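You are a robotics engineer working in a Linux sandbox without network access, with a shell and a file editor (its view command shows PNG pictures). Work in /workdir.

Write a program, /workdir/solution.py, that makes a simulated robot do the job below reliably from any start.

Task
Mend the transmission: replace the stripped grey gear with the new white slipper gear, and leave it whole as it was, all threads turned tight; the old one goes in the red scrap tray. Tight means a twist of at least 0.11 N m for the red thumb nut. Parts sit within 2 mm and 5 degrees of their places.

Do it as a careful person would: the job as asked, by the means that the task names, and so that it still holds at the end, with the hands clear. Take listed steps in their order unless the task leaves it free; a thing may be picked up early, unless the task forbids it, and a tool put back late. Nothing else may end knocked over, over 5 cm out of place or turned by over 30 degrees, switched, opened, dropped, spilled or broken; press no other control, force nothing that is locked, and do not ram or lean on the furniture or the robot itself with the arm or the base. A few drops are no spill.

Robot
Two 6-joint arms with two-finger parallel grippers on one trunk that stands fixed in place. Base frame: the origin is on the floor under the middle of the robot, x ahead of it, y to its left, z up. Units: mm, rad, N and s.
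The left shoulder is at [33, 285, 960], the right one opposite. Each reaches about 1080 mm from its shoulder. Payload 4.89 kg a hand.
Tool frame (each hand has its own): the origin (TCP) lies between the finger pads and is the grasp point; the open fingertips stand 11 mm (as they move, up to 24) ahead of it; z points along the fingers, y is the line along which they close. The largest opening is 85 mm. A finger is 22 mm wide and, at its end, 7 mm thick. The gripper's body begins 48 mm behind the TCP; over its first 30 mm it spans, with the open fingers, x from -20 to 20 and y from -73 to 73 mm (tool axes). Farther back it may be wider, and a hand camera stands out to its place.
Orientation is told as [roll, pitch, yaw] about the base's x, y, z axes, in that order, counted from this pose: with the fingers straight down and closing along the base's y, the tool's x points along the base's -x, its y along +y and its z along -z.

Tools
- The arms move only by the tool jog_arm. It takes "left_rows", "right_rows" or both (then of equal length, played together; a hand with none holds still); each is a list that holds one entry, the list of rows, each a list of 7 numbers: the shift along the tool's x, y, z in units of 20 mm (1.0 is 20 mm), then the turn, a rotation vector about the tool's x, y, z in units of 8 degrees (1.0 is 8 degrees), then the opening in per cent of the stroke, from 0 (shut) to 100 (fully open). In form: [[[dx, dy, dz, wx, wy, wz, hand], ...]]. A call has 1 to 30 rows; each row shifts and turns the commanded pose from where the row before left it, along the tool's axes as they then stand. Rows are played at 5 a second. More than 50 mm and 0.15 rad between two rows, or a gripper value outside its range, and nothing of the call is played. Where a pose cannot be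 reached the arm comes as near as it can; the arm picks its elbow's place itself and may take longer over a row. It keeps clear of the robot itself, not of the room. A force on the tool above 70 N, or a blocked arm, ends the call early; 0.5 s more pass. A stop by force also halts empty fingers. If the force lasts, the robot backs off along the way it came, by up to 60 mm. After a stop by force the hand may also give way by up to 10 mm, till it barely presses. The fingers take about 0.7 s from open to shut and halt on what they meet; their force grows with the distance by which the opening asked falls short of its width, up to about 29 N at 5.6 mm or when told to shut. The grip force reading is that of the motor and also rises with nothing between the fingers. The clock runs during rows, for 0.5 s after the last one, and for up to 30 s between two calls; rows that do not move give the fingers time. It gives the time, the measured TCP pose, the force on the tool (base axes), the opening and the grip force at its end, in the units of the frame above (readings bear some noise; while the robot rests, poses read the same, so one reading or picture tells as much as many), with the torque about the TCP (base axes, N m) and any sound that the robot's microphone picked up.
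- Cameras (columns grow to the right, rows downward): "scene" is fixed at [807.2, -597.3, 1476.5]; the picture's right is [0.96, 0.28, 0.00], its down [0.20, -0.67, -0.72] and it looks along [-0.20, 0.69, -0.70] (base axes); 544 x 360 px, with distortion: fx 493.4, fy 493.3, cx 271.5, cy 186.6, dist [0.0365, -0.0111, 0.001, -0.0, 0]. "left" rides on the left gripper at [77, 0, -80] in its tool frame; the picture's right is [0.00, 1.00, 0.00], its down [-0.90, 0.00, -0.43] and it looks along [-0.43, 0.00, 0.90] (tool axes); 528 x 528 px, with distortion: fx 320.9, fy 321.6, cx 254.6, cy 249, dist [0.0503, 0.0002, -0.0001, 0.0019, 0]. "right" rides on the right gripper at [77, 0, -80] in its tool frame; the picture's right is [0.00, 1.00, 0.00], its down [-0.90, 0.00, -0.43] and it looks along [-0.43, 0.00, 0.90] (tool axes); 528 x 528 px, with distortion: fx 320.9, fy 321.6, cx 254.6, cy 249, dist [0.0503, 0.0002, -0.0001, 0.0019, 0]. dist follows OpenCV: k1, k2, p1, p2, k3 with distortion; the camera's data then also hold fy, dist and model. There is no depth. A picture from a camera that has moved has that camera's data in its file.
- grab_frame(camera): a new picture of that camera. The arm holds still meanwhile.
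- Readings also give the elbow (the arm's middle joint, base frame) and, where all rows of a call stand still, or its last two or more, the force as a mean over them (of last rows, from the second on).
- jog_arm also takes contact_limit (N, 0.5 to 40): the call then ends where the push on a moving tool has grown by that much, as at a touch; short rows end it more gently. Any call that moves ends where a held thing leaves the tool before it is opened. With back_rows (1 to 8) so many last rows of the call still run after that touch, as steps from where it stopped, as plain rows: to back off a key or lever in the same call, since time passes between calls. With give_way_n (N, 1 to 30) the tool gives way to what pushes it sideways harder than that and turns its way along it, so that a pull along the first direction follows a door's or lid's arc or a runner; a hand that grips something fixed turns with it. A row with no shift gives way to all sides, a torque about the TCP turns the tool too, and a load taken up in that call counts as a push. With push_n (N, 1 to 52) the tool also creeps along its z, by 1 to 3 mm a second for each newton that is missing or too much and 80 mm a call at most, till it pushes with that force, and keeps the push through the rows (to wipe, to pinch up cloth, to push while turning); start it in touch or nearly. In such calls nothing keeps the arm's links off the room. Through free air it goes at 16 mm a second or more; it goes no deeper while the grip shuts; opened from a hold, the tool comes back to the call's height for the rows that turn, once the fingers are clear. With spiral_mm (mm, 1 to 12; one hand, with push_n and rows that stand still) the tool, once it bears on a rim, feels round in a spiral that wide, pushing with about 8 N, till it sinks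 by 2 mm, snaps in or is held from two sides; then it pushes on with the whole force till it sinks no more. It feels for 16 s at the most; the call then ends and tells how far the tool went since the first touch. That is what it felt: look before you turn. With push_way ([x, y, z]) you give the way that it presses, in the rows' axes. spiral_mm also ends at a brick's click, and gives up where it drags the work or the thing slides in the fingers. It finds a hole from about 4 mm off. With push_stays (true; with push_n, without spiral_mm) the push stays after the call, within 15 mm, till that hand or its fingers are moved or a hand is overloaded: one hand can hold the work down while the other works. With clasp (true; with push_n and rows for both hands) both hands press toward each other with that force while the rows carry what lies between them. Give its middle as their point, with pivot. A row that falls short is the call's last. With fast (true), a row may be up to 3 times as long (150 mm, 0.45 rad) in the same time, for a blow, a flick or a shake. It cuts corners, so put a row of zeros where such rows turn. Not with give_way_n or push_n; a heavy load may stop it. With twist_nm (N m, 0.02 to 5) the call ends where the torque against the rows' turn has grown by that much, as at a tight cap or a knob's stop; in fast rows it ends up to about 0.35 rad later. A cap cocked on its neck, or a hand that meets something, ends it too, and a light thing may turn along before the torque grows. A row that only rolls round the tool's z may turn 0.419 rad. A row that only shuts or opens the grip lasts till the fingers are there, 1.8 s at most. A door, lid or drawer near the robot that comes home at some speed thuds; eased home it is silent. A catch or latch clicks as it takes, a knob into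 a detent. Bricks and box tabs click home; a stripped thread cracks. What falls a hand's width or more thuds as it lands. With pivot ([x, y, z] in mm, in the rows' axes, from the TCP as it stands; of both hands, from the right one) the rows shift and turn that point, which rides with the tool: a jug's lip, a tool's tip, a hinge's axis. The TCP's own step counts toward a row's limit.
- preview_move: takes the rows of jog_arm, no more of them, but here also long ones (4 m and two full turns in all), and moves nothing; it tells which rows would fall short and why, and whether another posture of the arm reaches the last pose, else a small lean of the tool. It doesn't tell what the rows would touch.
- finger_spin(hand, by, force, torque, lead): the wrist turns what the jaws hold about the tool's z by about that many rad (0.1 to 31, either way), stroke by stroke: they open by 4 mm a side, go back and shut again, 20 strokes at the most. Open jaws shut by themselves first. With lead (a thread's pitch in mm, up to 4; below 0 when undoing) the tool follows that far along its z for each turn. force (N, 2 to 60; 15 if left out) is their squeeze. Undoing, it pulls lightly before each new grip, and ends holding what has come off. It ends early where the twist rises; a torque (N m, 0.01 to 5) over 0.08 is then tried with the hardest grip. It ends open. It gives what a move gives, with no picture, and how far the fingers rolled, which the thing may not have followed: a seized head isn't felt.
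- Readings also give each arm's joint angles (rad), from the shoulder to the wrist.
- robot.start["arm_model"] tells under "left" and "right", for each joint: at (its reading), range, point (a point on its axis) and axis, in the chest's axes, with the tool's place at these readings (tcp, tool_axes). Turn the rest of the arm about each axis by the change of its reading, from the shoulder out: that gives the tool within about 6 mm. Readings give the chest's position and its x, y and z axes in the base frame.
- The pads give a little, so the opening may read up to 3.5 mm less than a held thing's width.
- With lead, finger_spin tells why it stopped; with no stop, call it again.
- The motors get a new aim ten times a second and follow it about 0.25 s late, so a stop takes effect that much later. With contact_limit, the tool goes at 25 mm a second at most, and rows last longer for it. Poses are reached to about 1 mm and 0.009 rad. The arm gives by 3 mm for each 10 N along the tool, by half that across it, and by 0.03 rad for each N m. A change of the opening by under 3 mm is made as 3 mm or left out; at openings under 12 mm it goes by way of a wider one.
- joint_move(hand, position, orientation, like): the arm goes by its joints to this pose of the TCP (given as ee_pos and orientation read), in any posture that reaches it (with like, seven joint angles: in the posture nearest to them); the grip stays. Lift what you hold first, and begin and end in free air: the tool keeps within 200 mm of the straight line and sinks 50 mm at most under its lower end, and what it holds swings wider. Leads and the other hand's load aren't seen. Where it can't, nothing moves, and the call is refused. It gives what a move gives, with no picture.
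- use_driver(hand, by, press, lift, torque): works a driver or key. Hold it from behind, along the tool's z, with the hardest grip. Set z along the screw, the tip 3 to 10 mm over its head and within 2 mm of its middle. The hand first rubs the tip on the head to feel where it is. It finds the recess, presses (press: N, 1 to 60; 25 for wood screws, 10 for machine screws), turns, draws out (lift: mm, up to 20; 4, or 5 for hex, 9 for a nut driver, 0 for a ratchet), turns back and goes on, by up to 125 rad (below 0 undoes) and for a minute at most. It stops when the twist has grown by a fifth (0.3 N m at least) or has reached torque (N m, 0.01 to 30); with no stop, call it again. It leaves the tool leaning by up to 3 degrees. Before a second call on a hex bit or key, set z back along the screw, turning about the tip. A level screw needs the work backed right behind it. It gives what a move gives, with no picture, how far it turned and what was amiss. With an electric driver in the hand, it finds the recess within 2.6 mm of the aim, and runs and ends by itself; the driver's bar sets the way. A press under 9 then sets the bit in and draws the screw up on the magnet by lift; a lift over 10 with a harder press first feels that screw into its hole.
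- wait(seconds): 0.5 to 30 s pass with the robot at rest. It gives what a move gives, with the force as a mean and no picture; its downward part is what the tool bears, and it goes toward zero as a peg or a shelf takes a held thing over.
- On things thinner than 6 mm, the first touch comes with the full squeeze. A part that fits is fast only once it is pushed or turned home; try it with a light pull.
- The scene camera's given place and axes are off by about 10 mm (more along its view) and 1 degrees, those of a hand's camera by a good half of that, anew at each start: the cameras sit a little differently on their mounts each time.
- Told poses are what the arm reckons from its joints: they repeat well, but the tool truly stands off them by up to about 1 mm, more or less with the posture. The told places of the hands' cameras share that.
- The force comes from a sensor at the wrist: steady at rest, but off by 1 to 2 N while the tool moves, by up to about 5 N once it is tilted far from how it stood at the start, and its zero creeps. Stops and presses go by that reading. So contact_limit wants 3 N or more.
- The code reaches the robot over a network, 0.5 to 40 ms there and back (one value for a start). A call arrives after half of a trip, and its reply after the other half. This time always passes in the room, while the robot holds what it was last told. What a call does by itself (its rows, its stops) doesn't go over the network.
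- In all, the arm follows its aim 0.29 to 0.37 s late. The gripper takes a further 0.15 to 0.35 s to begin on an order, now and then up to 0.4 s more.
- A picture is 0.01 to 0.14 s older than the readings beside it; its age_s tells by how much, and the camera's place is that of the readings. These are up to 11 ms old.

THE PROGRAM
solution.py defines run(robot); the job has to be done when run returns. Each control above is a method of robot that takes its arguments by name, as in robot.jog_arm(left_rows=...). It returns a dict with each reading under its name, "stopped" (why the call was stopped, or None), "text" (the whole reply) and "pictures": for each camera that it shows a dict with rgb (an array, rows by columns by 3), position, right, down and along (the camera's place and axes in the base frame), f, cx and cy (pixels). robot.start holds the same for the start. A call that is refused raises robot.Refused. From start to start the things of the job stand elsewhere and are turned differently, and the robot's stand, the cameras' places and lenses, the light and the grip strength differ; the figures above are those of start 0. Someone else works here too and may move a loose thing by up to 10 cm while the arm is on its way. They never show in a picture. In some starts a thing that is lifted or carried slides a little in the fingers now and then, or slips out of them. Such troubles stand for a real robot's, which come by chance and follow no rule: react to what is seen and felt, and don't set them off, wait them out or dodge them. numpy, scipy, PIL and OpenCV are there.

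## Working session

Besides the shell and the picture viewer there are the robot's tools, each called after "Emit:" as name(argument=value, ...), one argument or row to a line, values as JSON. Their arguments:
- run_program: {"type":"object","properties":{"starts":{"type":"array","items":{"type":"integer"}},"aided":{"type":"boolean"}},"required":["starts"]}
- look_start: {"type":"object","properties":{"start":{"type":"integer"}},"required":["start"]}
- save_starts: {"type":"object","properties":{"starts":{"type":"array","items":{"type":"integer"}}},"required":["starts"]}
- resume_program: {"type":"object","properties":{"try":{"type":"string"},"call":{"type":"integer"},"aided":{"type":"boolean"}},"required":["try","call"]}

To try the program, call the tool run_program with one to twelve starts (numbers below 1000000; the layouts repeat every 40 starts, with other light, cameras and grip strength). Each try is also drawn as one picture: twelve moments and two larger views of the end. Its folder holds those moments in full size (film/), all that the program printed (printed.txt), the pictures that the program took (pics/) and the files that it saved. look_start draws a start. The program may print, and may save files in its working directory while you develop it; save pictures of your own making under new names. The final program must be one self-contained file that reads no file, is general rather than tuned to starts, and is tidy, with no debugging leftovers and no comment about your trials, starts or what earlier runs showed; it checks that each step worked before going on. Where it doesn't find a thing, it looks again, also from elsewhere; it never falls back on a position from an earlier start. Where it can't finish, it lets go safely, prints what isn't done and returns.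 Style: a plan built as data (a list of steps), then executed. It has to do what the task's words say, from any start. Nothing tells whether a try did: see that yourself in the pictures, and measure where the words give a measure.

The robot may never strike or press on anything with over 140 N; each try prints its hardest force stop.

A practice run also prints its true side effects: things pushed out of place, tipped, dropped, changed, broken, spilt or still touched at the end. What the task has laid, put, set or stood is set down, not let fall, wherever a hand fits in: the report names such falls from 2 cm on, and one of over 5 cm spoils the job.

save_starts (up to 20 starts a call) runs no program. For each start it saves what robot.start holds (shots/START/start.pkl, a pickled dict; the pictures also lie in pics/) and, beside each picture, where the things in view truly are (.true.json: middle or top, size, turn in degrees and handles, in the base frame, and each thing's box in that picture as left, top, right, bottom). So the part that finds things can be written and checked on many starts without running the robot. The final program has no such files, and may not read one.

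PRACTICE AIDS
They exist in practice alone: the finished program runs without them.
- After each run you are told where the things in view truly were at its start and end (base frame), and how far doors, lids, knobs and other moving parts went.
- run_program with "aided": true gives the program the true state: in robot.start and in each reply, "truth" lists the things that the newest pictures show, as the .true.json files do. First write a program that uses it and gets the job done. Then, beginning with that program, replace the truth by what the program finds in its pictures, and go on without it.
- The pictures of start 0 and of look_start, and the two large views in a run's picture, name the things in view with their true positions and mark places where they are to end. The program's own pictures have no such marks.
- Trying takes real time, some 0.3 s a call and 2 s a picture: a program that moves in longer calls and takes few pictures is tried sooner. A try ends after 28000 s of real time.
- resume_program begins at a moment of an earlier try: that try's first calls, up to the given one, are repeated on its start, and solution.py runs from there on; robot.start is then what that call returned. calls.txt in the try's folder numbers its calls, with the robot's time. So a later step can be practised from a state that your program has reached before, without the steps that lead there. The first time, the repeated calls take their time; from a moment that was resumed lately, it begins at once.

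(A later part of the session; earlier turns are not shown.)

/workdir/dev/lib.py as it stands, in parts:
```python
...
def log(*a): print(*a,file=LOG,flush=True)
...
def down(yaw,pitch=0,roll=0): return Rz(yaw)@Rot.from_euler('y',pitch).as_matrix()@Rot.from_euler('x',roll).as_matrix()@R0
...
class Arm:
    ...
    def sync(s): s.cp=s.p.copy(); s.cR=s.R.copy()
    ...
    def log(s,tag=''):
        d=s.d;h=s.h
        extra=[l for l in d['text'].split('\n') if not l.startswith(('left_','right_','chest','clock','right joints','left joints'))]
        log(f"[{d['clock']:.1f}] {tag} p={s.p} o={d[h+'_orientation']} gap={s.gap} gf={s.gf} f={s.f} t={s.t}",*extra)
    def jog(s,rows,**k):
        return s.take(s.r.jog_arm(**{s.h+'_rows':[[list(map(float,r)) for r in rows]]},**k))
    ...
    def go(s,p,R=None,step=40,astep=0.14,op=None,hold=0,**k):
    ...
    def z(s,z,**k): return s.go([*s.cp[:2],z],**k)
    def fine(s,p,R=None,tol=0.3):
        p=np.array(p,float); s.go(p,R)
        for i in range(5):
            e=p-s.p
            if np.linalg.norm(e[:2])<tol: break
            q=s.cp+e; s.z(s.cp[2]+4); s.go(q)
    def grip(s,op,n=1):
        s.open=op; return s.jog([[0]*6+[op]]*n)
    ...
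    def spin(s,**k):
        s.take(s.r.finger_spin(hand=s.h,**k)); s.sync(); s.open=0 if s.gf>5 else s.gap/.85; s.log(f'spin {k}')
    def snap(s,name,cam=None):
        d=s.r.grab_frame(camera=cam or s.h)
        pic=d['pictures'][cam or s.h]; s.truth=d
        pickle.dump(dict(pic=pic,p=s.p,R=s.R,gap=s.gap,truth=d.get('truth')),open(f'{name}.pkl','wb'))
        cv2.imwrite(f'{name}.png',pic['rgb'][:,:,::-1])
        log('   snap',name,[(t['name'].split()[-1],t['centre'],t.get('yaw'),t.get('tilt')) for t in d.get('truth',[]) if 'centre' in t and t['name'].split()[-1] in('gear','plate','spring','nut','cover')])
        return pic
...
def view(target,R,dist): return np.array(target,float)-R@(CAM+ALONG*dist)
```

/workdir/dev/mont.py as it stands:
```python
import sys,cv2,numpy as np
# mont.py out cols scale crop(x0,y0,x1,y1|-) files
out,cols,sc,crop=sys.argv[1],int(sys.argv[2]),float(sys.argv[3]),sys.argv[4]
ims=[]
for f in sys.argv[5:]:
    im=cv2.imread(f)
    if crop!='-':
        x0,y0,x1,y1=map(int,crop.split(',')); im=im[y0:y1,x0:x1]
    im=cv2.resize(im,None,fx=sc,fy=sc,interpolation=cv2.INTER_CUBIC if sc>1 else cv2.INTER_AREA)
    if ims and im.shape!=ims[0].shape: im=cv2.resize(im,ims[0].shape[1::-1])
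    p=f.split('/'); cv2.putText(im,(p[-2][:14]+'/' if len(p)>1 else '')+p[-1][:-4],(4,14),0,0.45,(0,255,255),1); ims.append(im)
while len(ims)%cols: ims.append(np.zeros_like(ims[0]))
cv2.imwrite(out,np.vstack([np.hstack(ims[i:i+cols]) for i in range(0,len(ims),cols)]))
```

View /tmp/x.png

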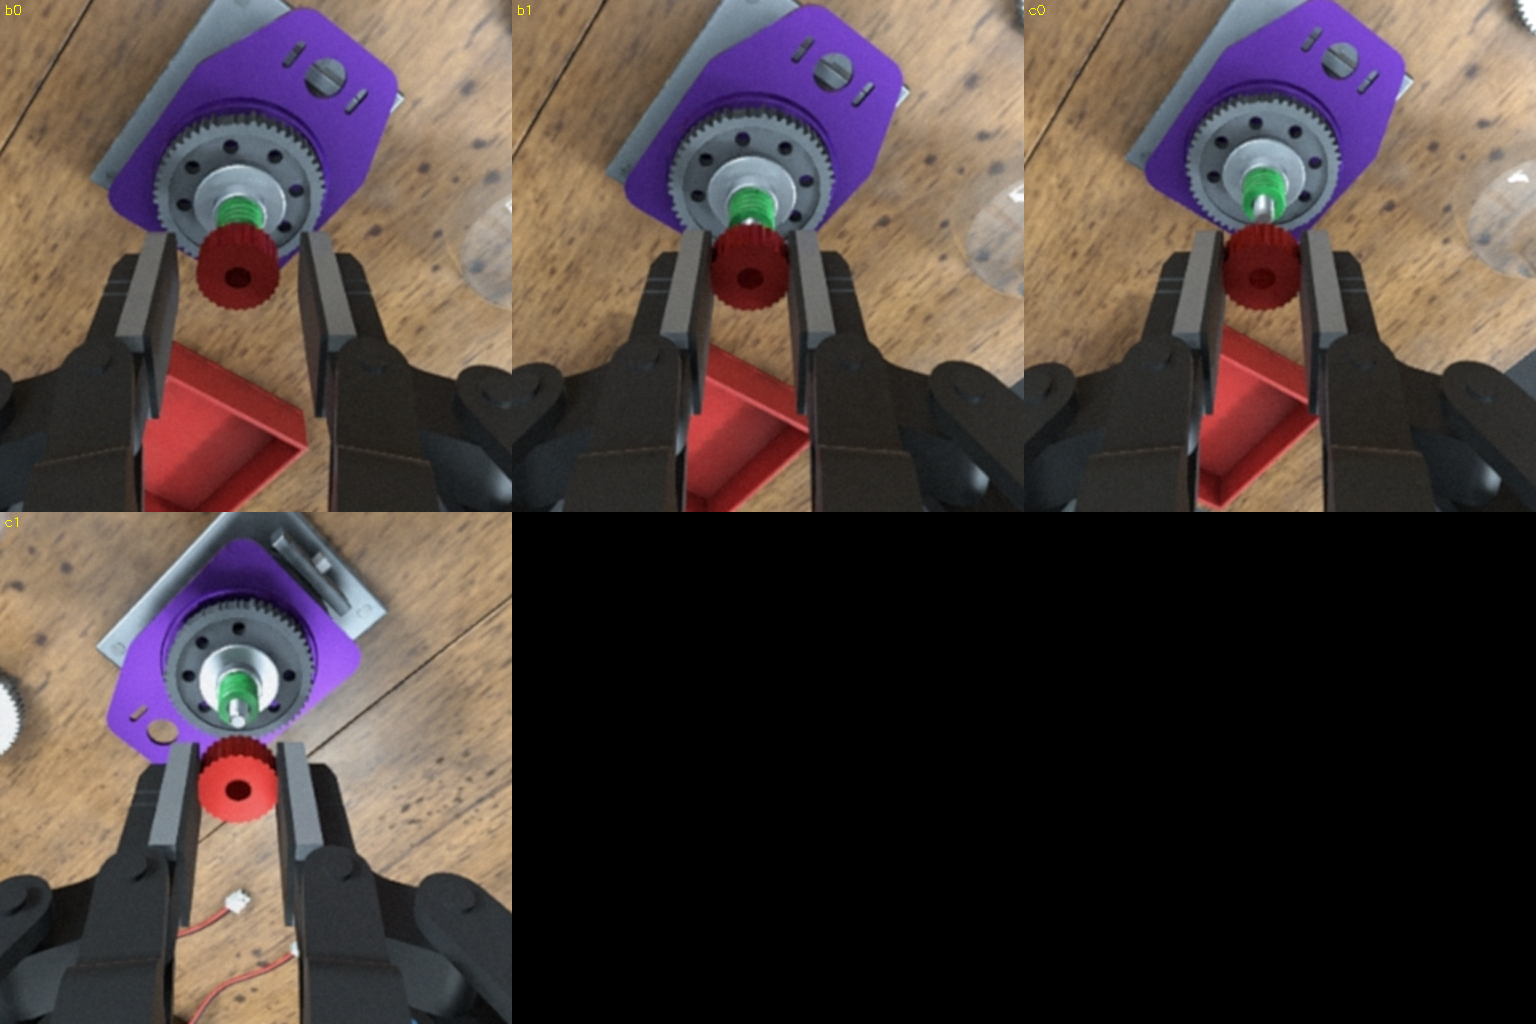

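```bash
cd /workdir/dev; cat > e6.py <<'E'
def run(robot):
    t0=time.time()
    a=Arm(robot,'right')
    c=np.array([721.2,14.1]); 
    def put(xy,zt,op,name):
        a.go([*xy,a.cp[2]]); a.z(zt+8); a.z(zt-4,step=2,contact_limit=3); a.log('touch '+name); a.grip(op); a.log('open'); a.z(a.cp[2]+20); a.snap('put_'+name); a.z(880)
    put([610,-20],777.5,40,'nut')
    a.go([*c,865],op=28); a.snap('c0'); a.fine([*c,862]); a.z(826,step=3,contact_limit=3); a.log('touch flange'); a.z(838); a.grip(0); a.log('grip spring'); a.snap('c1')
    a.z(865,step=5); a.log('up'); a.snap('c2'); a.z(880)
    put([655,100],838-62,28,'spring')
    a.go([*c,865],op=28); a.snap('d0'); a.fine([*c,862]); a.z(824,step=3,contact_limit=3); a.log('touch flange'); a.z(a.cp[2]+1); zp=a.cp[2]; a.grip(0); a.log('grip plate'); a.snap('d1')
    a.z(870,step=5); a.log('up'); a.snap('d2'); a.z(880)
    put([730,115],zp-52,28,'plate')
    a.go([*c,865],op=68); a.snap('e0'); a.fine([*c,845]); a.z(805,step=3,contact_limit=3); a.log('touch ring'); a.z(813.5); a.grip(0); a.log('grip gear'); a.snap('e1')
    a.z(865,step=5); a.log('up'); a.snap('e2'); a.z(880)
    a.go([552,71,880],down(-0.785+1.57)); a.z(785); a.z(765,step=2,contact_limit=3); a.log('tray'); a.grip(75); a.z(800); a.snap('f0'); a.z(880)
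    a.go([*c,860],down(0),op=100); a.snap('g0'); R=down(0,-0.5); a.go(view([*c,810],R,150),R); a.snap('g1'); a.go([*c,880],down(0))
    log(time.time()-t0)
E
cat lib.py e6.py > ../solution.py
```

```text
(no output)
```

Emit:
resume_program(
  try="008_start4",
  call=57,
  aided=true,
)

```text
start 4: the program ran to its end; ended at 329 s after 63 calls; force stops 0; side effects: none; picture: runs/009_start4/film.png
truly, at the start (base frame, mm): white slipper gear middle [761.0, -115.0, 754.0], turned -92.0 degrees; silver pressure plate middle [721.0, 14.0, 807.0], turned -45.0 degrees; green slipper spring middle [721.0, 14.0, 818.0], turned -45.0 degrees; red thumb nut middle [721.0, 14.0, 829.0], turned -45.0 degrees; clear gear cover middle [721.0, 14.0, 815.0], turned -45.0 degrees; stripped grey gear middle [721.0, 14.0, 798.0], turned -45.0 degrees; red scrap tray top [552.0, 71.0, 754.0], turned -45.0 degrees; red scrap tray middle [552.0, 71.0, 761.0], turned -45.0 degrees
truly, at the end (base frame, mm): white slipper gear middle [761.0, -115.0, 754.0], turned -92.0 degrees; silver pressure plate middle [730.0, 115.0, 755.0], turned -45.0 degrees; green slipper spring middle [655.0, 100.0, 756.0], turned -45.0 degrees; red thumb nut middle [612.0, -20.0, 755.0], turned -105.0 degrees; clear gear cover middle [660.0, -100.0, 775.0], turned -45.0 degrees; stripped grey gear middle [552.0, 71.0, 758.0], turned 0.0 degrees; red scrap tray top [552.0, 71.0, 754.0], turned -45.0 degrees; green pack plug middle [889.0, 13.0, 753.0], turned 49.0 degrees; red scrap tray middle [552.0, 71.0, 761.0], turned -45.0 degrees; green pack lead middle [926.0, -29.0, 753.0]; gold pack plug middle [928.0, 52.0, 753.0], turned 49.0 degrees; gold pack lead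 middle [965.0, 10.0, 753.0]; charge current dial middle [955.0, 203.0, 806.0], turned to 0.0 degrees (shut -60.0, open 60.0); green label pack middle [993.0, -95.0, 758.0], turned -45.0 degrees; charger start key middle [987.0, 171.0, 800.0], slid to -0.0 (shut 0.0, open 2.0); gold label pack middle [1032.0, -57.0, 758.0], turned -45.0 degrees
truly, parts that move: charge current dial turns from -60 (shut) to 60 (open) degrees: 0 at the start, 0 to 0 on the way, 0 at the end; charger start key slides from 0 (shut) to 2 (open) mm: -0 at the start, -0 to -0 on the way, -0 at the end
```

```bash
cd /workdir; cd $(ls -d runs/* | tail -1); grep -v snap log.txt | cut -c1-170; python3 /workdir/dev/mont.py /tmp/x.png 4 1.7 140,180,370,410 put_nut.png c?.png put_spring.png d?.png put_plate.png e?.png f0.png g?.png; tail -1 calls.txt
```

```text
[261.2] touch nut p=[611.2 -20.3 777.5] o=[0.0, 0.0, 0.005] gap=20.4 gf=42.2 f=[-0.4 -0.6  0.8] t=[ 0.04 -0.11  0.02] stopped in row 6 (right hand): the force on the tool
[262.5] open p=[611.2 -20.3 777.5] o=[0.0, 0.0, 0.005] gap=34.4 gf=0.0 f=[-0.6 -0.5  0.5] t=[ 0.04 -0.1   0.03]
[270.3] touch flange p=[721.4  14.6 829.8] o=[0.0, 0.0, 0.005] gap=23.3 gf=0.2 f=[-0.4 -0.4  0.9] t=[ 0.   -0.07  0.  ] stopped in row 12 (right hand): the force on the t
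[272.6] grip spring p=[721.2  14.5 838. ] o=[0.0, -0.001, 0.005] gap=13.7 gf=42.3 f=[-0.5 -0.3  0. ] t=[ 0.03 -0.08  0.01]
[274.6] up p=[721.6  14.1 865.3] o=[0.0, -0.001, 0.005] gap=13.7 gf=43.4 f=[-0.3 -0.4 -0.2] t=[ 0.03 -0.04  0.02]
[280.0] touch spring p=[654.9  99.7 775.8] o=[0.0, 0.0, 0.005] gap=13.7 gf=42.9 f=[-0.4  0.   0.4] t=[-0.02 -0.08  0.05] stopped in row 6 (right hand): the force on the t
[281.3] open p=[654.9  99.8 775.8] o=[0.0, -0.002, 0.005] gap=23.7 gf=0.0 f=[-0.5  0.   0.1] t=[-0.03 -0.09  0.05]
[289.0] touch flange p=[721.5  14.5 829.8] o=[0.0, 0.0, 0.005] gap=23.7 gf=0.4 f=[-0.3 -0.5  1. ] t=[ 0.05 -0.05  0.03] stopped in row 13 (right hand): the force on the t
[291.4] grip plate p=[721.5  14.5 830.9] o=[0.0, -0.002, 0.005] gap=15.9 gf=42.8 f=[-0.7 -0.4  1.2] t=[ 0.04 -0.09  0.03]
[293.7] up p=[721.   14.2 870.1] o=[0.0, -0.002, 0.005] gap=15.9 gf=42.9 f=[-0.3  0.  -0.4] t=[-0.05 -0.04  0.  ]
[299.1] touch plate p=[730.2 114.7 778.9] o=[0.0, 0.0, 0.005] gap=15.9 gf=42.1 f=[ 0.  -0.2  0.4] t=[ 0.01 -0.03  0.04] stopped in row 6 (right hand): the force on the to
[300.4] open p=[730.2 114.7 778.8] o=[0.0, 0.0, 0.005] gap=23.7 gf=0.1 f=[-0.1 -0.1 -0.1] t=[-0.01 -0.02  0.04]
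[308.4] touch ring p=[721.4  14.  808.5] o=[-0.002, -0.002, 0.004] gap=58.1 gf=2.4 f=[ 0.4 -0.6 -1.3] t=[-0.04 -0.16  0.01] stopped in row 14 (right hand): the force on t
[311.2] grip gear p=[721.1  14.1 813.9] o=[0.0, -0.002, 0.005] gap=52.2 gf=42.6 f=[-0.2 -0.3 -0.2] t=[ 0.02 -0.05  0.  ]
[314.2] up p=[721.   14.6 865.8] o=[0.0, -0.002, 0.005] gap=52.2 gf=42.0 f=[-0.5  0.  -0.9] t=[-0.02 -0.1   0.  ]
[320.4] tray p=[552.2  70.6 774.4] o=[0.0, 0.005, 0.784] gap=52.2 gf=42.4 f=[-0.4  0.1  0.3] t=[-0.03 -0.05  0.02] stopped in row 8 (right hand): the force on the tool ch
148.77081632614136
120 328.6 s jog_arm
```

View /tmp/x.png

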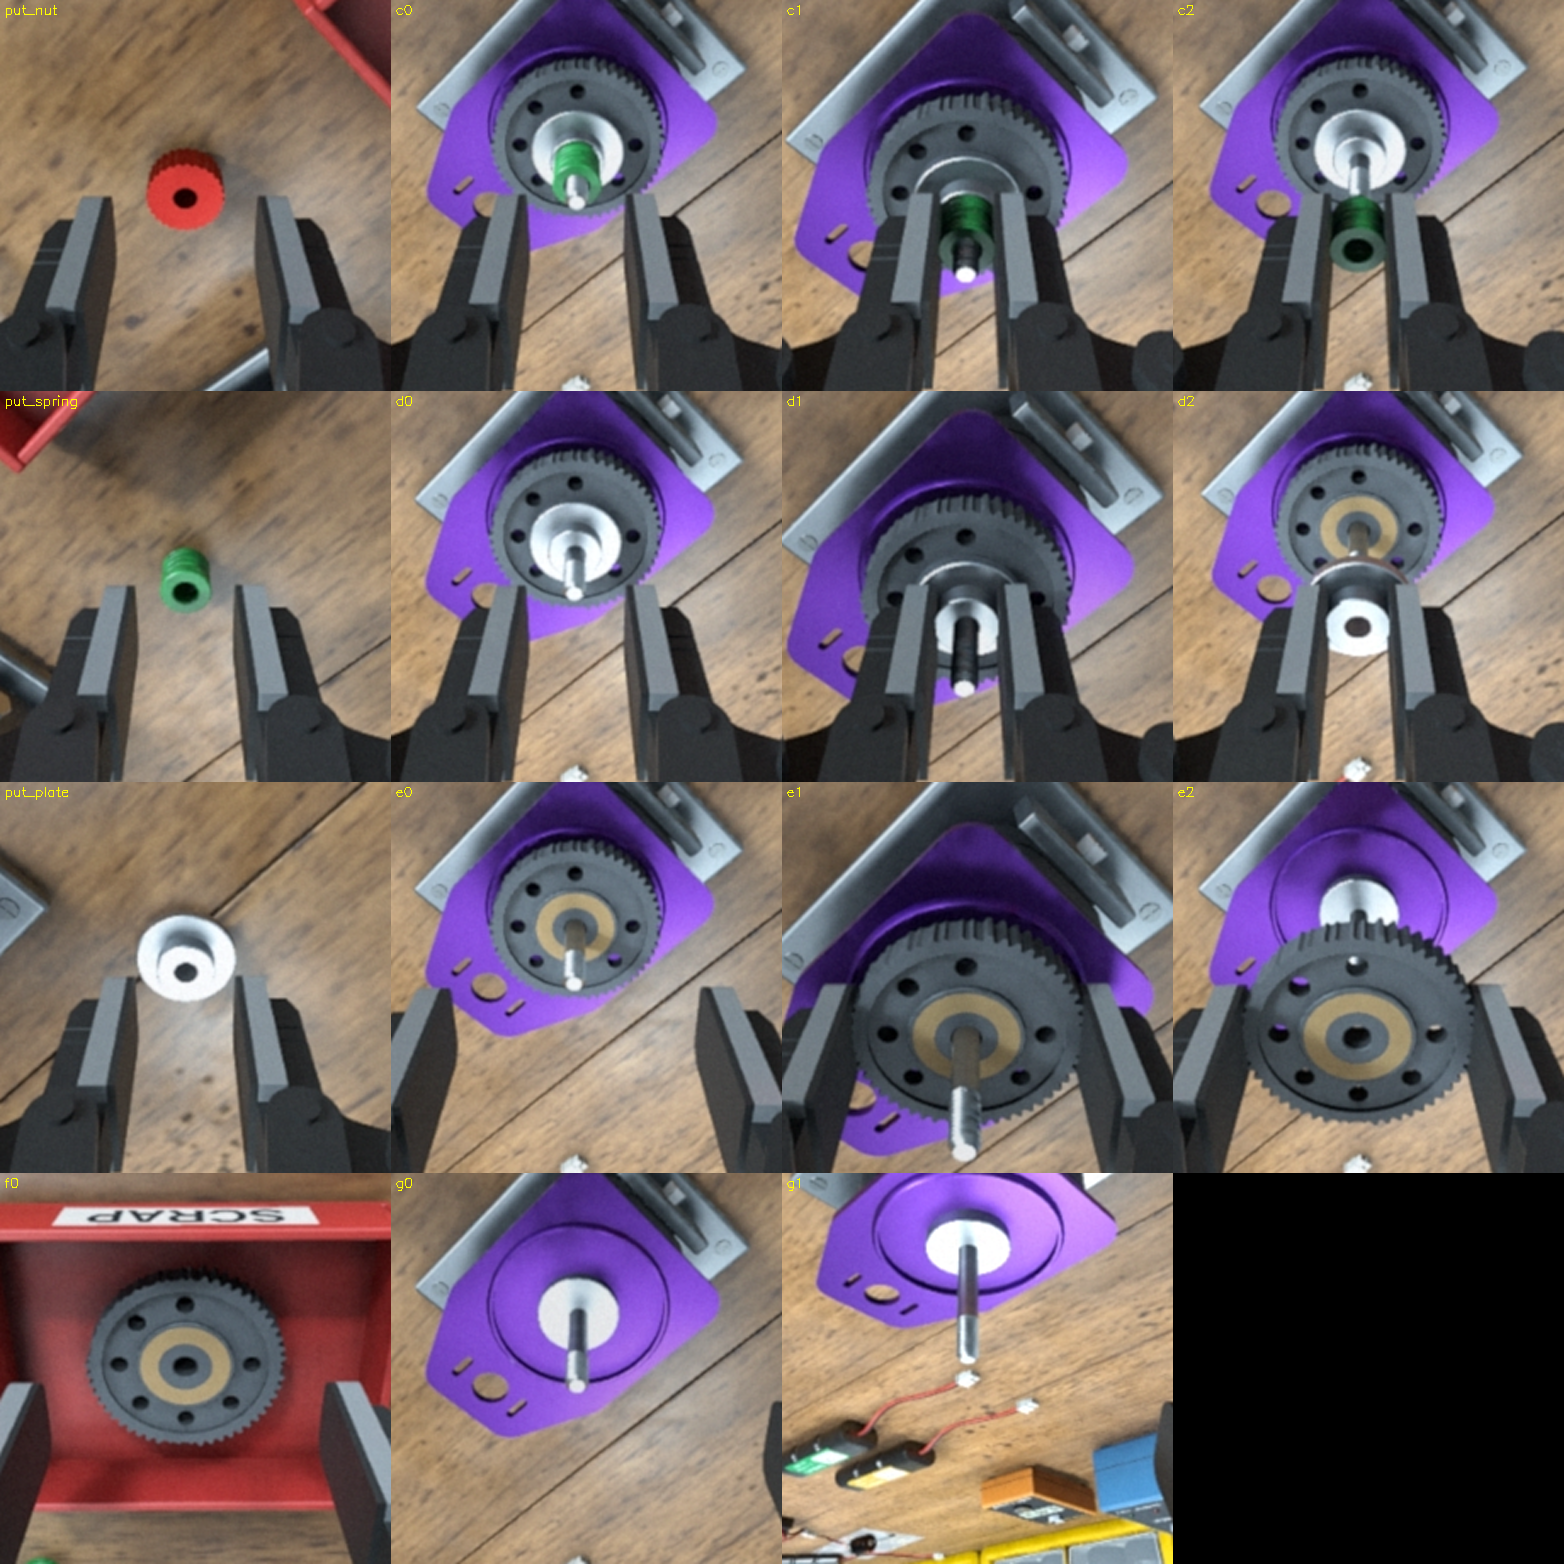

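```bash
cd /workdir/dev; cat > e7.py <<'E'
def run(robot):
    t0=time.time()
    a=Arm(robot,'right')
    c=np.array([721.2,14.1]); 
    def pick(xy,z,op,name):
        a.go([*xy,870],op=op); a.z(z+25); a.snap('pre_'+name); a.fine([*xy,z+15]); a.z(z,step=5); a.grip(0); a.log('grip '+name); a.snap('grip_'+name); a.z(880); 
    def probe(zb,name,offs):
        # zb: TCP z at which the part's bottom is level with 832
        a.go([*c,zb+10]); a.snap('over_'+name)
        for o in offs:
            a.go([*(c+o),zb+5]); e=a.p[:2]-c; a.z(zb-5,step=1.5,contact_limit=4); log('   off',o,e,'dz',round(a.p[2]-zb,1),'xy',a.p[:2]-c,'f',a.f,bool(a.d['stopped'])); a.z(zb+5)
        a.fine([*c,zb+5])
    offs=[(0,.7),(0,1.2),(0,1.8),(0,2.6),(0,-1.2),(0,-1.8),(1.2,0),(1.8,0),(-1.2,0),(-1.8,0)]
    pick([761,-115],771,80,'gear'); probe(771+82,'gear',offs); a.z(771+40,step=3,contact_limit=4); a.log('seat'); a.grip(75); a.z(860); a.snap('on_gear')
    pick([730,115],778.9,30,'plate'); probe(778.9+82,'plate',offs); a.z(778.9+48,step=3,contact_limit=4); a.log('seat'); a.grip(28); a.z(865); a.snap('on_plate')
    pick([655,100],775.8,30,'spring'); probe(775.8+82,'spring',offs); a.z(775.8+58,step=3,contact_limit=4); a.log('seat'); a.grip(28); a.z(865); a.snap('on_spring')
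    pick([612,-20],775,40,'nut'); probe(775+82,'nut',offs); a.z(775+75,step=1,contact_limit=4); a.log('seat'); a.snap('on_nut')
    log(time.time()-t0)
E
cat lib.py e7.py > ../solution.py
```

```text
(no output)
```

Emit:
resume_program(
  try="009_start4",
  call=120,
  aided=true,
)

```text
start 4: the program ran to its end; ended at 580 s after 226 calls; force stops 0; side effects: slipper nut is still touched; picture: runs/010_start4/film.png
truly, at the start (base frame, mm): white slipper gear middle [761.0, -115.0, 754.0], turned -92.0 degrees; silver pressure plate middle [721.0, 14.0, 807.0], turned -45.0 degrees; green slipper spring middle [721.0, 14.0, 818.0], turned -45.0 degrees; red thumb nut middle [721.0, 14.0, 829.0], turned -45.0 degrees; clear gear cover middle [721.0, 14.0, 815.0], turned -45.0 degrees; stripped grey gear middle [721.0, 14.0, 798.0], turned -45.0 degrees; red scrap tray top [552.0, 71.0, 754.0], turned -45.0 degrees; red scrap tray middle [552.0, 71.0, 761.0], turned -45.0 degrees
truly, at the end (base frame, mm): white slipper gear middle [721.0, 14.0, 798.0], turned -92.0 degrees; silver pressure plate middle [721.0, 14.0, 807.0], turned -46.0 degrees; green slipper spring middle [721.0, 14.0, 818.0], turned -45.0 degrees; red thumb nut middle [721.0, 14.0, 835.0], turned -105.0 degrees; clear gear cover middle [660.0, -100.0, 775.0], turned -45.0 degrees; stripped grey gear middle [552.0, 71.0, 758.0], turned 0.0 degrees; red scrap tray top [552.0, 71.0, 754.0], turned -45.0 degrees; green pack plug middle [889.0, 13.0, 753.0], turned 49.0 degrees; red scrap tray middle [552.0, 71.0, 761.0], turned -45.0 degrees; green pack lead middle [926.0, -29.0, 753.0]; gold pack lead middle [965.0, 10.0, 753.0]; charge current dial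 middle [955.0, 203.0, 806.0], turned to 0.0 degrees (shut -60.0, open 60.0); green label pack middle [993.0, -95.0, 758.0], turned -45.0 degrees; charger start key middle [987.0, 171.0, 800.0], slid to -0.0 (shut 0.0, open 2.0); gold label pack middle [1032.0, -57.0, 758.0], turned -45.0 degrees; pack charger middle [1001.0, 194.0, 776.0], turned -45.0 degrees
truly, parts that move: charge current dial turns from -60 (shut) to 60 (open) degrees: 0 at the start, 0 to 0 on the way, 0 at the end; charger start key slides from 0 (shut) to 2 (open) mm: -0 at the start, -0 to -0 on the way, -0 at the end
```

```bash
cd /workdir; cd $(ls -d runs/* | tail -1); grep -v snap log.txt | cut -c1-140; python3 /workdir/dev/mont.py /tmp/x.png 4 1.7 140,180,370,410 {pre,grip,over,on}_gear.png {pre,grip,over,on}_plate.png {pre,grip,over,on}_spring.png {pre,grip,over,on}_nut.png; tail -1 calls.txt
```

```text
[337.4] grip gear p=[ 761.3 -115.1  770.9] o=[-0.005, -0.002, 0.003] gap=54.0 gf=42.8 f=[-0.3 -0.5  0.1] t=[ 0.06 -0.06  0.02]
   off (0, 0.7) [-0.3  0.4] dz -4.4 xy [-0.4  0.4] f [-0.3 -0.6  0.1] False
   off (0, 1.2) [-0.4  0.4] dz -4.0 xy [0.4 0.6] f [-0.6 -0.6  0.2] False
   off (0, 1.8) [-0.2  1. ] dz -3.7 xy [0.  0.7] f [ 1.9 -2.2 -0.1] False
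   off (0, 2.6) [-0.1  2.4] dz -0.7 xy [0.3 1.5] f [-0.4 -0.6  0.6] True
   off (0, -1.2) [-0.1 -1.4] dz -1.4 xy [ 0.3 -0.6] f [-0.7  0.4  0.9] True
   off (0, -1.8) [ 0.5 -1.8] dz -0.1 xy [ 0.2 -1.9] f [-0.6 -0.2  0.9] True
   off (1.2, 0) [1. 0.] dz -1.5 xy [1.  0.1] f [-0.6  0.   0.2] True
   off (1.8, 0) [ 1.8 -0.8] dz -0.9 xy [ 1.4 -0.5] f [-1.   0.1  0.4] True
   off (-1.2, 0) [-1.2  0.2] dz -1.4 xy [-0.4  0.3] f [ 0.5 -0.2  0.5] True
   off (-1.8, 0) [-2.1  0.3] dz 0.0 xy [-1.5  0.1] f [ 0.1 -0.7  0.4] True
[392.3] seat p=[720.9  14.3 814.8] o=[-0.005, -0.002, 0.003] gap=54.0 gf=42.6 f=[-0.4 -0.7  1.2] t=[ 0.07 -0.04  0.03] stopped in row 16 (ri
[400.9] grip plate p=[730.7 114.8 779.5] o=[-0.005, -0.002, 0.004] gap=15.9 gf=42.6 f=[-0.6 -0.4  0.6] t=[ 0.07 -0.09  0.04]
   off (0, 0.7) [ 0.4 -0.4] dz -4.5 xy [ 0.3 -0.5] f [ 0.  -0.2  0.6] False
   off (0, 1.2) [ 0.5 -0.4] dz -4.6 xy [0.5 0.7] f [-0.7 -0.4  0.2] False
   off (0, 1.8) [0.4 0.6] dz -4.3 xy [0.4 0.7] f [ 0.2 -0.6 -0.1] False
   off (0, 2.6) [0.2 2. ] dz -0.2 xy [0.7 1.6] f [ 0.2 -1.1  0.6] True
   off (0, -1.2) [ 0.5 -1.7] dz 0.6 xy [ 0.6 -1.8] f [-0.3 -0.6  0.1] True
   off (0, -1.8) [ 0.5 -1.9] dz 0.5 xy [ 0.3 -1.9] f [-0.5 -0.3  0.5] True
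   off (1.2, 0) [ 1.8 -0.4] dz -1.0 xy [1.2 0. ] f [-0.8  0.2  0.2] True
   off (1.8, 0) [ 1.6 -0.4] dz -0.4 xy [ 1.7 -0.3] f [-0.5 -0.1  0.1] True
   off (-1.2, 0) [-1.2 -0.5] dz -0.5 xy [-0.6 -0.2] f [0.4 0.  0.8] True
   off (-1.8, 0) [-1.6 -0.9] dz 0.4 xy [-1.6 -0.9] f [ 0.  -0.3  1.3] True
[452.4] seat p=[721.2  14.1 860.1] o=[-0.006, -0.002, 0.003] gap=15.9 gf=42.9 f=[-0.3 -0.5  0. ] t=[ 0.05 -0.05  0.03] stopped in row 5 (rig
[463.1] grip spring p=[655.1 100.3 776.3] o=[-0.004, -0.002, 0.003] gap=13.7 gf=42.7 f=[-0.3 -0.4  0.1] t=[ 0.04 -0.06  0.02]
   off (0, 0.7) [0.9 0.3] dz -5.0 xy [0.6 0.5] f [-0.5 -0.6  0.4] False
   off (0, 1.2) [0.6 0.2] dz -4.8 xy [0.4 0.3] f [-0.4 -0.6 -0.3] False
   off (0, 1.8) [1.1 1.1] dz -1.1 xy [0.7 0.8] f [-0.1 -0.9 -0.2] True
   off (0, 2.6) [0.6 1.9] dz -0.6 xy [0.6 1.4] f [-0.5 -1.5 -0.1] True
   off (0, -1.2) [ 0.6 -2.1] dz 0.4 xy [ 0.5 -2.3] f [-0.1 -0.9  0.5] True
   off (0, -1.8) [ 0.8 -2.5] dz 0.2 xy [ 0.4 -2.5] f [-0.1 -0.8  1.2] True
   off (1.2, 0) [ 1.7 -0.7] dz -0.9 xy [ 1.1 -0.4] f [-0.9  0.3  0.4] True
   off (1.8, 0) [ 2.5 -0.5] dz -0.3 xy [ 2.1 -0.1] f [-0.8 -0.5  0.8] True
   off (-1.2, 0) [ 0.  -0.8] dz -4.4 xy [-0.1 -0.2] f [ 2.1  1.7 -0.3] False
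   off (-1.8, 0) [-0.6 -0.8] dz -1.4 xy [-0.2 -0.3] f [ 1.3  0.6 -0.8] True
[516.4] seat p=[721.3  14.8 838.2] o=[-0.003, -0.002, 0.003] gap=13.7 gf=42.3 f=[ 0.1 -0.5  0.4] t=[0.06 0.01 0.02] stopped in row 10 (right
[528.3] grip nut p=[612.1 -19.8 775.3] o=[-0.003, -0.002, 0.003] gap=20.4 gf=43.0 f=[-0.2 -0.4 -0.1] t=[ 0.04 -0.04  0.03]
   off (0, 0.7) [ 0.8 -0.4] dz -2.2 xy [0.6 0.3] f [ 0.1 -0.2  0.1] True
   off (0, 1.2) [0.9 0.3] dz -1.9 xy [0.6 0.1] f [ 0.3 -0.4  0.2] True
   off (0, 1.8) [0.7 0.2] dz -1.7 xy [0.6 0.4] f [ 0.1 -0.8 -0.3] True
   off (0, 2.6) [0.8 2. ] dz -1.3 xy [0.7 0.5] f [-0.2 -1.1 -0.6] True
   off (0, -1.2) [ 1.  -2.4] dz 0.6 xy [ 0.9 -2.5] f [-0.6 -0.6  1.5] True
   off (0, -1.8) [ 0.7 -2.4] dz 0.7 xy [ 0.5 -2.6] f [-0.6 -0.8  0.7] True
   off (1.2, 0) [ 2.  -1.1] dz 0.5 xy [ 1.6 -0.3] f [-0.3 -0.1  0. ] True
   off (1.8, 0) [ 2.1 -0.9] dz -1.2 xy [1.7 0.2] f [-0.2  0.4 -4.4] True
   off (-1.2, 0) [ 0.  -0.9] dz 1.0 xy [-0.8 -1.5] f [-0.2 -0.8  0.9] True
   off (-1.8, 0) [-1.  -1.3] dz 1.0 xy [-1.  -1.4] f [-0.1 -0.8  1. ] True
[579.5] seat p=[721.8  14.2 856. ] o=[0.0, 0.004, 0.003] gap=20.4 gf=43.2 f=[ 0.2 -0.1  0.5] t=[ 0.02 -0.07  0.05] stopped in row 8 (right h
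428.94065284729004
346 579.5 s grab_frame
```

View /tmp/x.png

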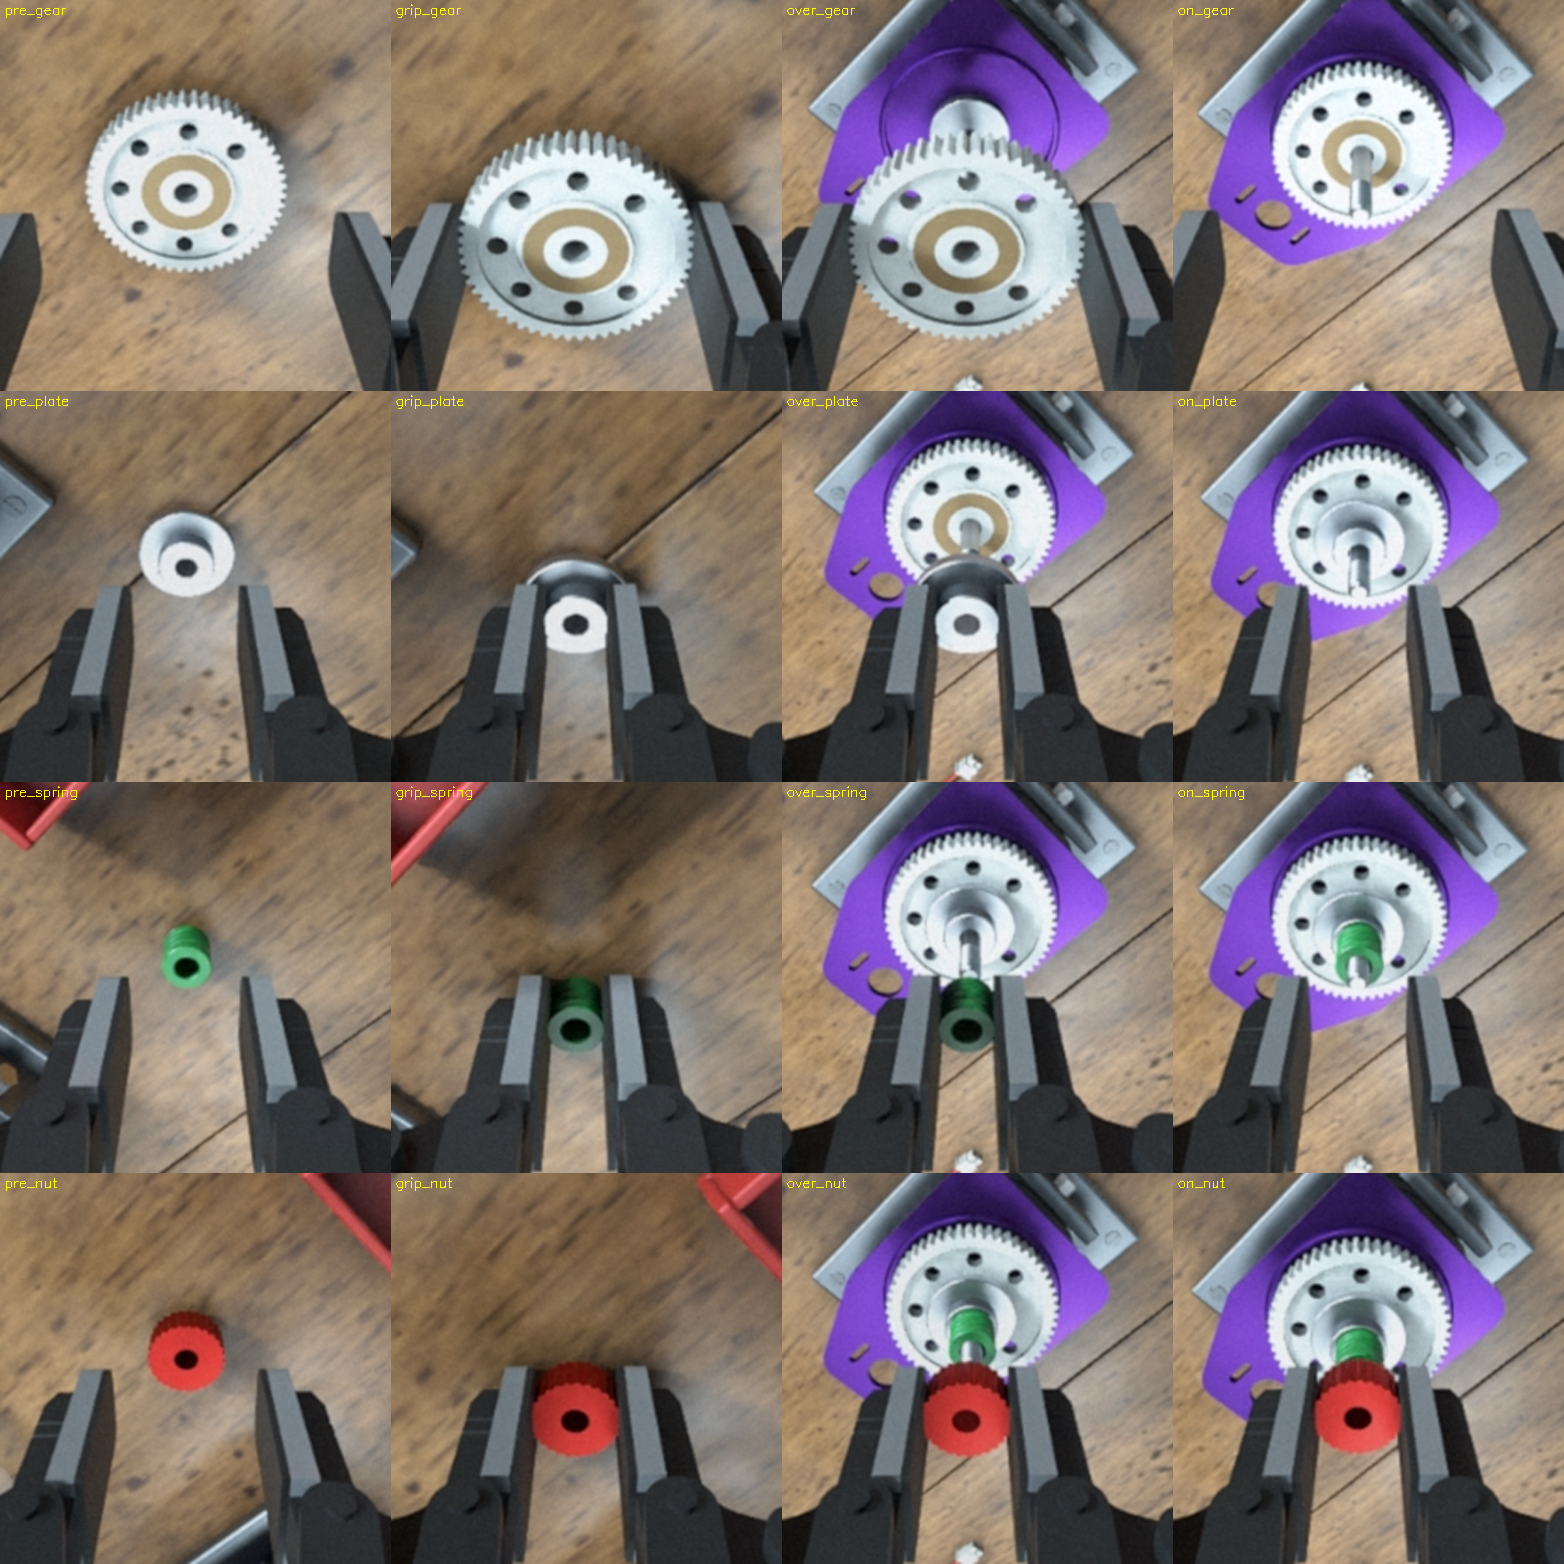

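```bash
cd /workdir/dev; cat > e8.py <<'E'
def run(robot):
    t0=time.time()
    a=Arm(robot,'right')
    c=np.array([721.2,14.1]); 
    a.z(a.cp[2]-3,step=1,contact_limit=6); a.log('press')
    for i in range(5):
        a.spin(by=31,lead=1.0,torque=0.15); a.snap(f's{i}'); log(time.time()-t0)
        if 'stopped' in a.d['text']: break
    a.grip(0); a.log('grip')
    for i in range(10):
        a.jog([[0,0,0,0,0,0.02/np.radians(8),0]]+[[0]*7]*3); a.log('turn')
        if abs(a.t[2])>0.25: break
    a.snap('t0')
    a.grip(40); a.sync(); a.z(890); a.go([660,-100,890],down(0),op=60); a.z(808.2); a.grip(0); a.z(900); a.go([*c,900]); a.fine([*c,890]); a.z(856,step=5,contact_limit=4); a.log('cover'); a.snap('u0')
    for i in range(16):
        a.z(a.cp[2]-1,hold=2); a.log('push')
        if a.f[2]>20: break
    a.snap('u1')
    a.grip(60); a.z(900); a.snap('u2')
    log(time.time()-t0)
E
cat lib.py e8.py > ../solution.py
```

```text
(no output)
```

Emit:
resume_program(
  try="010_start4",
  call=346,
  aided=true,
)

```text
start 4: the program ran to its end; ended at 801 s after 55 calls; force stops 0; side effects: none; picture: runs/011_start4/film.png
truly, at the start (base frame, mm): white slipper gear middle [761.0, -115.0, 754.0], turned -92.0 degrees; silver pressure plate middle [721.0, 14.0, 807.0], turned -45.0 degrees; green slipper spring middle [721.0, 14.0, 818.0], turned -45.0 degrees; red thumb nut middle [721.0, 14.0, 829.0], turned -45.0 degrees; clear gear cover middle [721.0, 14.0, 815.0], turned -45.0 degrees; stripped grey gear middle [721.0, 14.0, 798.0], turned -45.0 degrees; red scrap tray top [552.0, 71.0, 754.0], turned -45.0 degrees; red scrap tray middle [552.0, 71.0, 761.0], turned -45.0 degrees
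truly, at the end (base frame, mm): white slipper gear middle [721.0, 14.0, 798.0], turned -93.0 degrees; silver pressure plate middle [721.0, 14.0, 807.0], turned -47.0 degrees; green slipper spring middle [721.0, 14.0, 818.0], turned -48.0 degrees; red thumb nut middle [721.0, 14.0, 829.0], turned -130.0 degrees; clear gear cover middle [722.0, 14.0, 816.0], turned -45.0 degrees; stripped grey gear middle [552.0, 71.0, 758.0], turned 0.0 degrees; red scrap tray top [552.0, 71.0, 754.0], turned -45.0 degrees; green pack plug middle [889.0, 13.0, 753.0], turned 49.0 degrees; red scrap tray middle [552.0, 71.0, 761.0], turned -45.0 degrees; green pack lead middle [926.0, -29.0, 753.0]; gold pack plug middle [928.0, 52.0, 753.0], turned 49.0 degrees; gold pack lead middle [965.0, 10.0, 753.0]; charge current dial middle [955.0, 203.0, 806.0], turned to 0.0 degrees (shut -60.0, open 60.0); charger start key middle [987.0, 171.0, 800.0], slid to -0.0 (shut 0.0, open 2.0); green label pack middle [993.0, -95.0, 758.0], turned -45.0 degrees; gold label pack middle [1032.0, -57.0, 758.0], turned -45.0 degrees
truly, parts that move: charge current dial turns from -60 (shut) to 60 (open) degrees: 0 at the start, 0 to 0 on the way, 0 at the end; charger start key slides from 0 (shut) to 2 (open) mm: -0 at the start, -0 to -0 on the way, -0 at the end; load test key slides from 0 (shut) to 2 (open) mm: -0 at the start, -0 to -0 on the way, -0 at the end
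```

```bash
cd /workdir; cd $(ls -d runs/* | tail -1); cat log.txt | sed "s/('gear[^)]*)//g; s/('plate[^)]*)//; s/('spring[^)]*)//" | cut -c1-260;  tail -1 calls.txt
```

```text
[581.2] press p=[721.5  14.2 856.2] o=[0.0, 0.006, 0.004] gap=20.4 gf=42.6 f=[-0.1 -0.2  0.5] t=[ 0.02 -0.09  0.04] stopped in row 3 (right hand): the force on the tool changed by as much as was asked; the commanded pose now lies on the row's line, as far alon
[645.4] spin {'by': 31, 'lead': 1.0, 'torque': 0.15} p=[721.3  14.  852.9] o=[-0.012, 0.01, -2.265] gap=31.1 gf=0.1 f=[-0.9 -0.3 -0.5] t=[ 0.02 -0.16  0.03] fingers rolled: 17.977 strokes: 7
   snap s0 [, , , ('nut', [721.0, 14.0, 832.0], -55.0, 0), ('cover', [660.0, -100.0, 775.0], -45.0, 0), ]
118.25626373291016
[708.4] spin {'by': 31, 'lead': 1.0, 'torque': 0.15} p=[719.4  13.1 850.2] o=[0.002, 0.015, -2.26] gap=31.1 gf=0.0 f=[ 0.1 -0.8 -0.2] t=[ 0.11 -0.02  0.02] fingers rolled: 15.708 strokes: 6
   snap s1 [, , , ('nut', [721.0, 14.0, 830.0], 125.0, 0), ('cover', [660.0, -100.0, 775.0], -45.0, 0), ]
246.99015951156616
[743.5] spin {'by': 31, 'lead': 1.0, 'torque': 0.15} p=[720.7  14.  850.5] o=[0.003, -0.008, 0.782] gap=31.1 gf=0.1 f=[-0.3 -0.8 -0.4] t=[ 0.09 -0.08  0.03] fingers rolled: 3.962 strokes: 4 stopped: the twist at the wrist rose to the torque asked for
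   snap s2 [, , , ('nut', [721.0, 14.0, 829.0], -120.0, 0), ('cover', [660.0, -100.0, 775.0], -45.0, 0), ]
326.57687163352966
[745.1] grip p=[720.7  14.  850.6] o=[0.003, -0.008, 0.782] gap=20.4 gf=42.6 f=[-0.3 -0.7 -0.3] t=[ 0.04 -0.13  0.02]
[746.6] turn p=[720.7  14.  850.6] o=[0.003, -0.009, 0.766] gap=20.4 gf=42.8 f=[-0.4 -0.6 -0.1] t=[ 0.07 -0.08  0.09]
[748.1] turn p=[720.6  14.  850.6] o=[0.002, -0.009, 0.742] gap=20.4 gf=42.5 f=[-0.4 -0.7  0.5] t=[ 0.03 -0.07  0.11]
[749.6] turn p=[720.6  14.  850.6] o=[0.002, -0.009, 0.726] gap=20.4 gf=43.0 f=[ 0.1 -0.6  0.2] t=[ 0.01 -0.09  0.09]
[751.0] turn p=[720.6  14.  850.5] o=[0.002, -0.009, 0.702] gap=20.4 gf=43.1 f=[-0.4 -0.7  0.3] t=[ 0.16 -0.08  0.1 ]
[752.5] turn p=[720.6  14.  850.6] o=[0.003, -0.01, 0.686] gap=20.4 gf=42.8 f=[-0.2 -1.3  0.3] t=[ 0.17 -0.12  0.07]
[754.0] turn p=[720.6  14.  850.5] o=[0.003, -0.01, 0.662] gap=20.4 gf=42.4 f=[-1.9 -0.8  1.2] t=[ 0.06 -0.17  0.14]
[755.5] turn p=[720.6  14.  850.5] o=[0.004, -0.011, 0.646] gap=20.4 gf=42.8 f=[ 0.7 -2.2  0.2] t=[0.26 0.02 0.13]
[757.0] turn p=[720.6  14.  850.5] o=[0.003, -0.011, 0.625] gap=20.4 gf=42.7 f=[-0.8 -0.8  0.9] t=[ 0.02 -0.1   0.13]
[758.5] turn p=[720.6  14.  850.5] o=[0.003, -0.011, 0.606] gap=20.4 gf=42.5 f=[ 0.2 -2.1  0.1] t=[ 0.25 -0.08  0.16]
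[760.0] turn p=[720.6  14.  850.5] o=[0.004, -0.011, 0.585] gap=20.4 gf=42.8 f=[-0.3  0.  -0.1] t=[-0.18 -0.23  0.15]
   snap t0 [, , , ('nut', [721.0, 14.0, 829.0], -130.0, 0), ('cover', [660.0, -100.0, 775.0], -45.0, 0), ]
[777.9] cover p=[721.1  13.9 855.4] o=[0.0, 0.0, -0.003] gap=32.6 gf=42.8 f=[-0.3 -1.   0.5] t=[ 0.15 -0.07  0.03]
   snap u0 [, , , ('nut', [721.0, 14.0, 829.0], -130.0, 0), ('cover', [722.0, 14.0, 822.0], -45.0, 0), ]
[779.2] push p=[721.2  13.9 854.5] o=[0.0, 0.0, -0.003] gap=32.6 gf=42.9 f=[-0.5 -0.9  0.4] t=[ 0.14 -0.11  0.06]
[780.5] push p=[721.2  13.9 853.4] o=[0.0, 0.0, -0.003] gap=32.6 gf=43.3 f=[-0.2 -0.4  0.4] t=[ 0.05 -0.06  0.06]
[781.8] push p=[721.3  13.9 852.1] o=[0.0, 0.0, -0.003] gap=32.6 gf=42.7 f=[-0.1 -0.4  0.4] t=[ 0.05 -0.07  0.04]
[783.1] push p=[721.2  14.  851.4] o=[0.0, 0.0, -0.003] gap=32.6 gf=42.9 f=[-0.3 -0.4  0.3] t=[ 0.06 -0.08  0.06]
[784.4] push p=[721.2  14.  851.5] o=[0.0, 0.0, -0.003] gap=32.6 gf=43.2 f=[-0.3 -0.3  0.2] t=[ 0.04 -0.09  0.05]
[785.7] push p=[721.2  14.2 849.6] o=[0.0, 0.0, -0.003] gap=32.6 gf=42.4 f=[-0.2 -0.2  0.2] t=[ 0.04 -0.06  0.07]
[787.0] push p=[721.2  14.2 849.1] o=[0.0, 0.0, -0.003] gap=32.6 gf=43.0 f=[-0.1 -0.1  1.3] t=[ 0.03 -0.04  0.06]
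[788.3] push p=[721.2  14.3 849.1] o=[0.0, 0.0, -0.003] gap=32.6 gf=42.7 f=[ 0.1 -0.3  2.6] t=[ 0.04 -0.01  0.06]
[789.5] push p=[721.2  14.1 848.9] o=[0.0, -0.002, -0.003] gap=32.6 gf=43.2 f=[-0.4 -0.5  4.6] t=[ 0.03 -0.03  0.06]
[790.8] push p=[721.3  14.2 848.9] o=[0.0, -0.002, -0.003] gap=32.6 gf=43.2 f=[-0.9 -0.5  6.5] t=[ 0.01 -0.03  0.06]
[792.1] push p=[721.2  14.  848.9] o=[0.002, -0.004, -0.004] gap=32.6 gf=42.6 f=[0.4 0.7 8. ] t=[ 0.03 -0.03  0.06]
[793.4] push p=[721.3  14.2 848.9] o=[0.0, -0.002, -0.004] gap=32.6 gf=42.6 f=[-1.3 -0.8 10.1] t=[0.   0.03 0.06]
[794.7] push p=[721.2  14.1 848.8] o=[0.002, -0.004, -0.004] gap=32.6 gf=43.3 f=[-0.1  0.3 11.4] t=[0.03 0.02 0.05]
[796.0] push p=[721.4  14.3 848.8] o=[0.0, -0.002, -0.004] gap=32.6 gf=42.9 f=[-2.1 -1.2 13.9] t=[-0.02  0.06  0.06]
[797.3] push p=[721.3  14.2 848.8] o=[0.002, -0.004, -0.004] gap=32.6 gf=43.1 f=[-1.2 -0.1 15.3] t=[0.02 0.02 0.06]
[798.6] push p=[721.2  14.1 848.8] o=[0.002, -0.004, -0.004] gap=32.6 gf=43.1 f=[-1.1 -0.2 17.2] t=[0.01 0.07 0.06]
   snap u1 [, , , ('nut', [721.0, 14.0, 829.0], -130.0, 0), ('cover', [722.0, 14.0, 816.0], -45.0, 0), ]
   snap u2 [, , , ('nut', [721.0, 14.0, 829.0], -130.0, 0), ('cover', [722.0, 14.0, 816.0], -45.0, 0), ]
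480.8314321041107
401 801.5 s grab_frame
```

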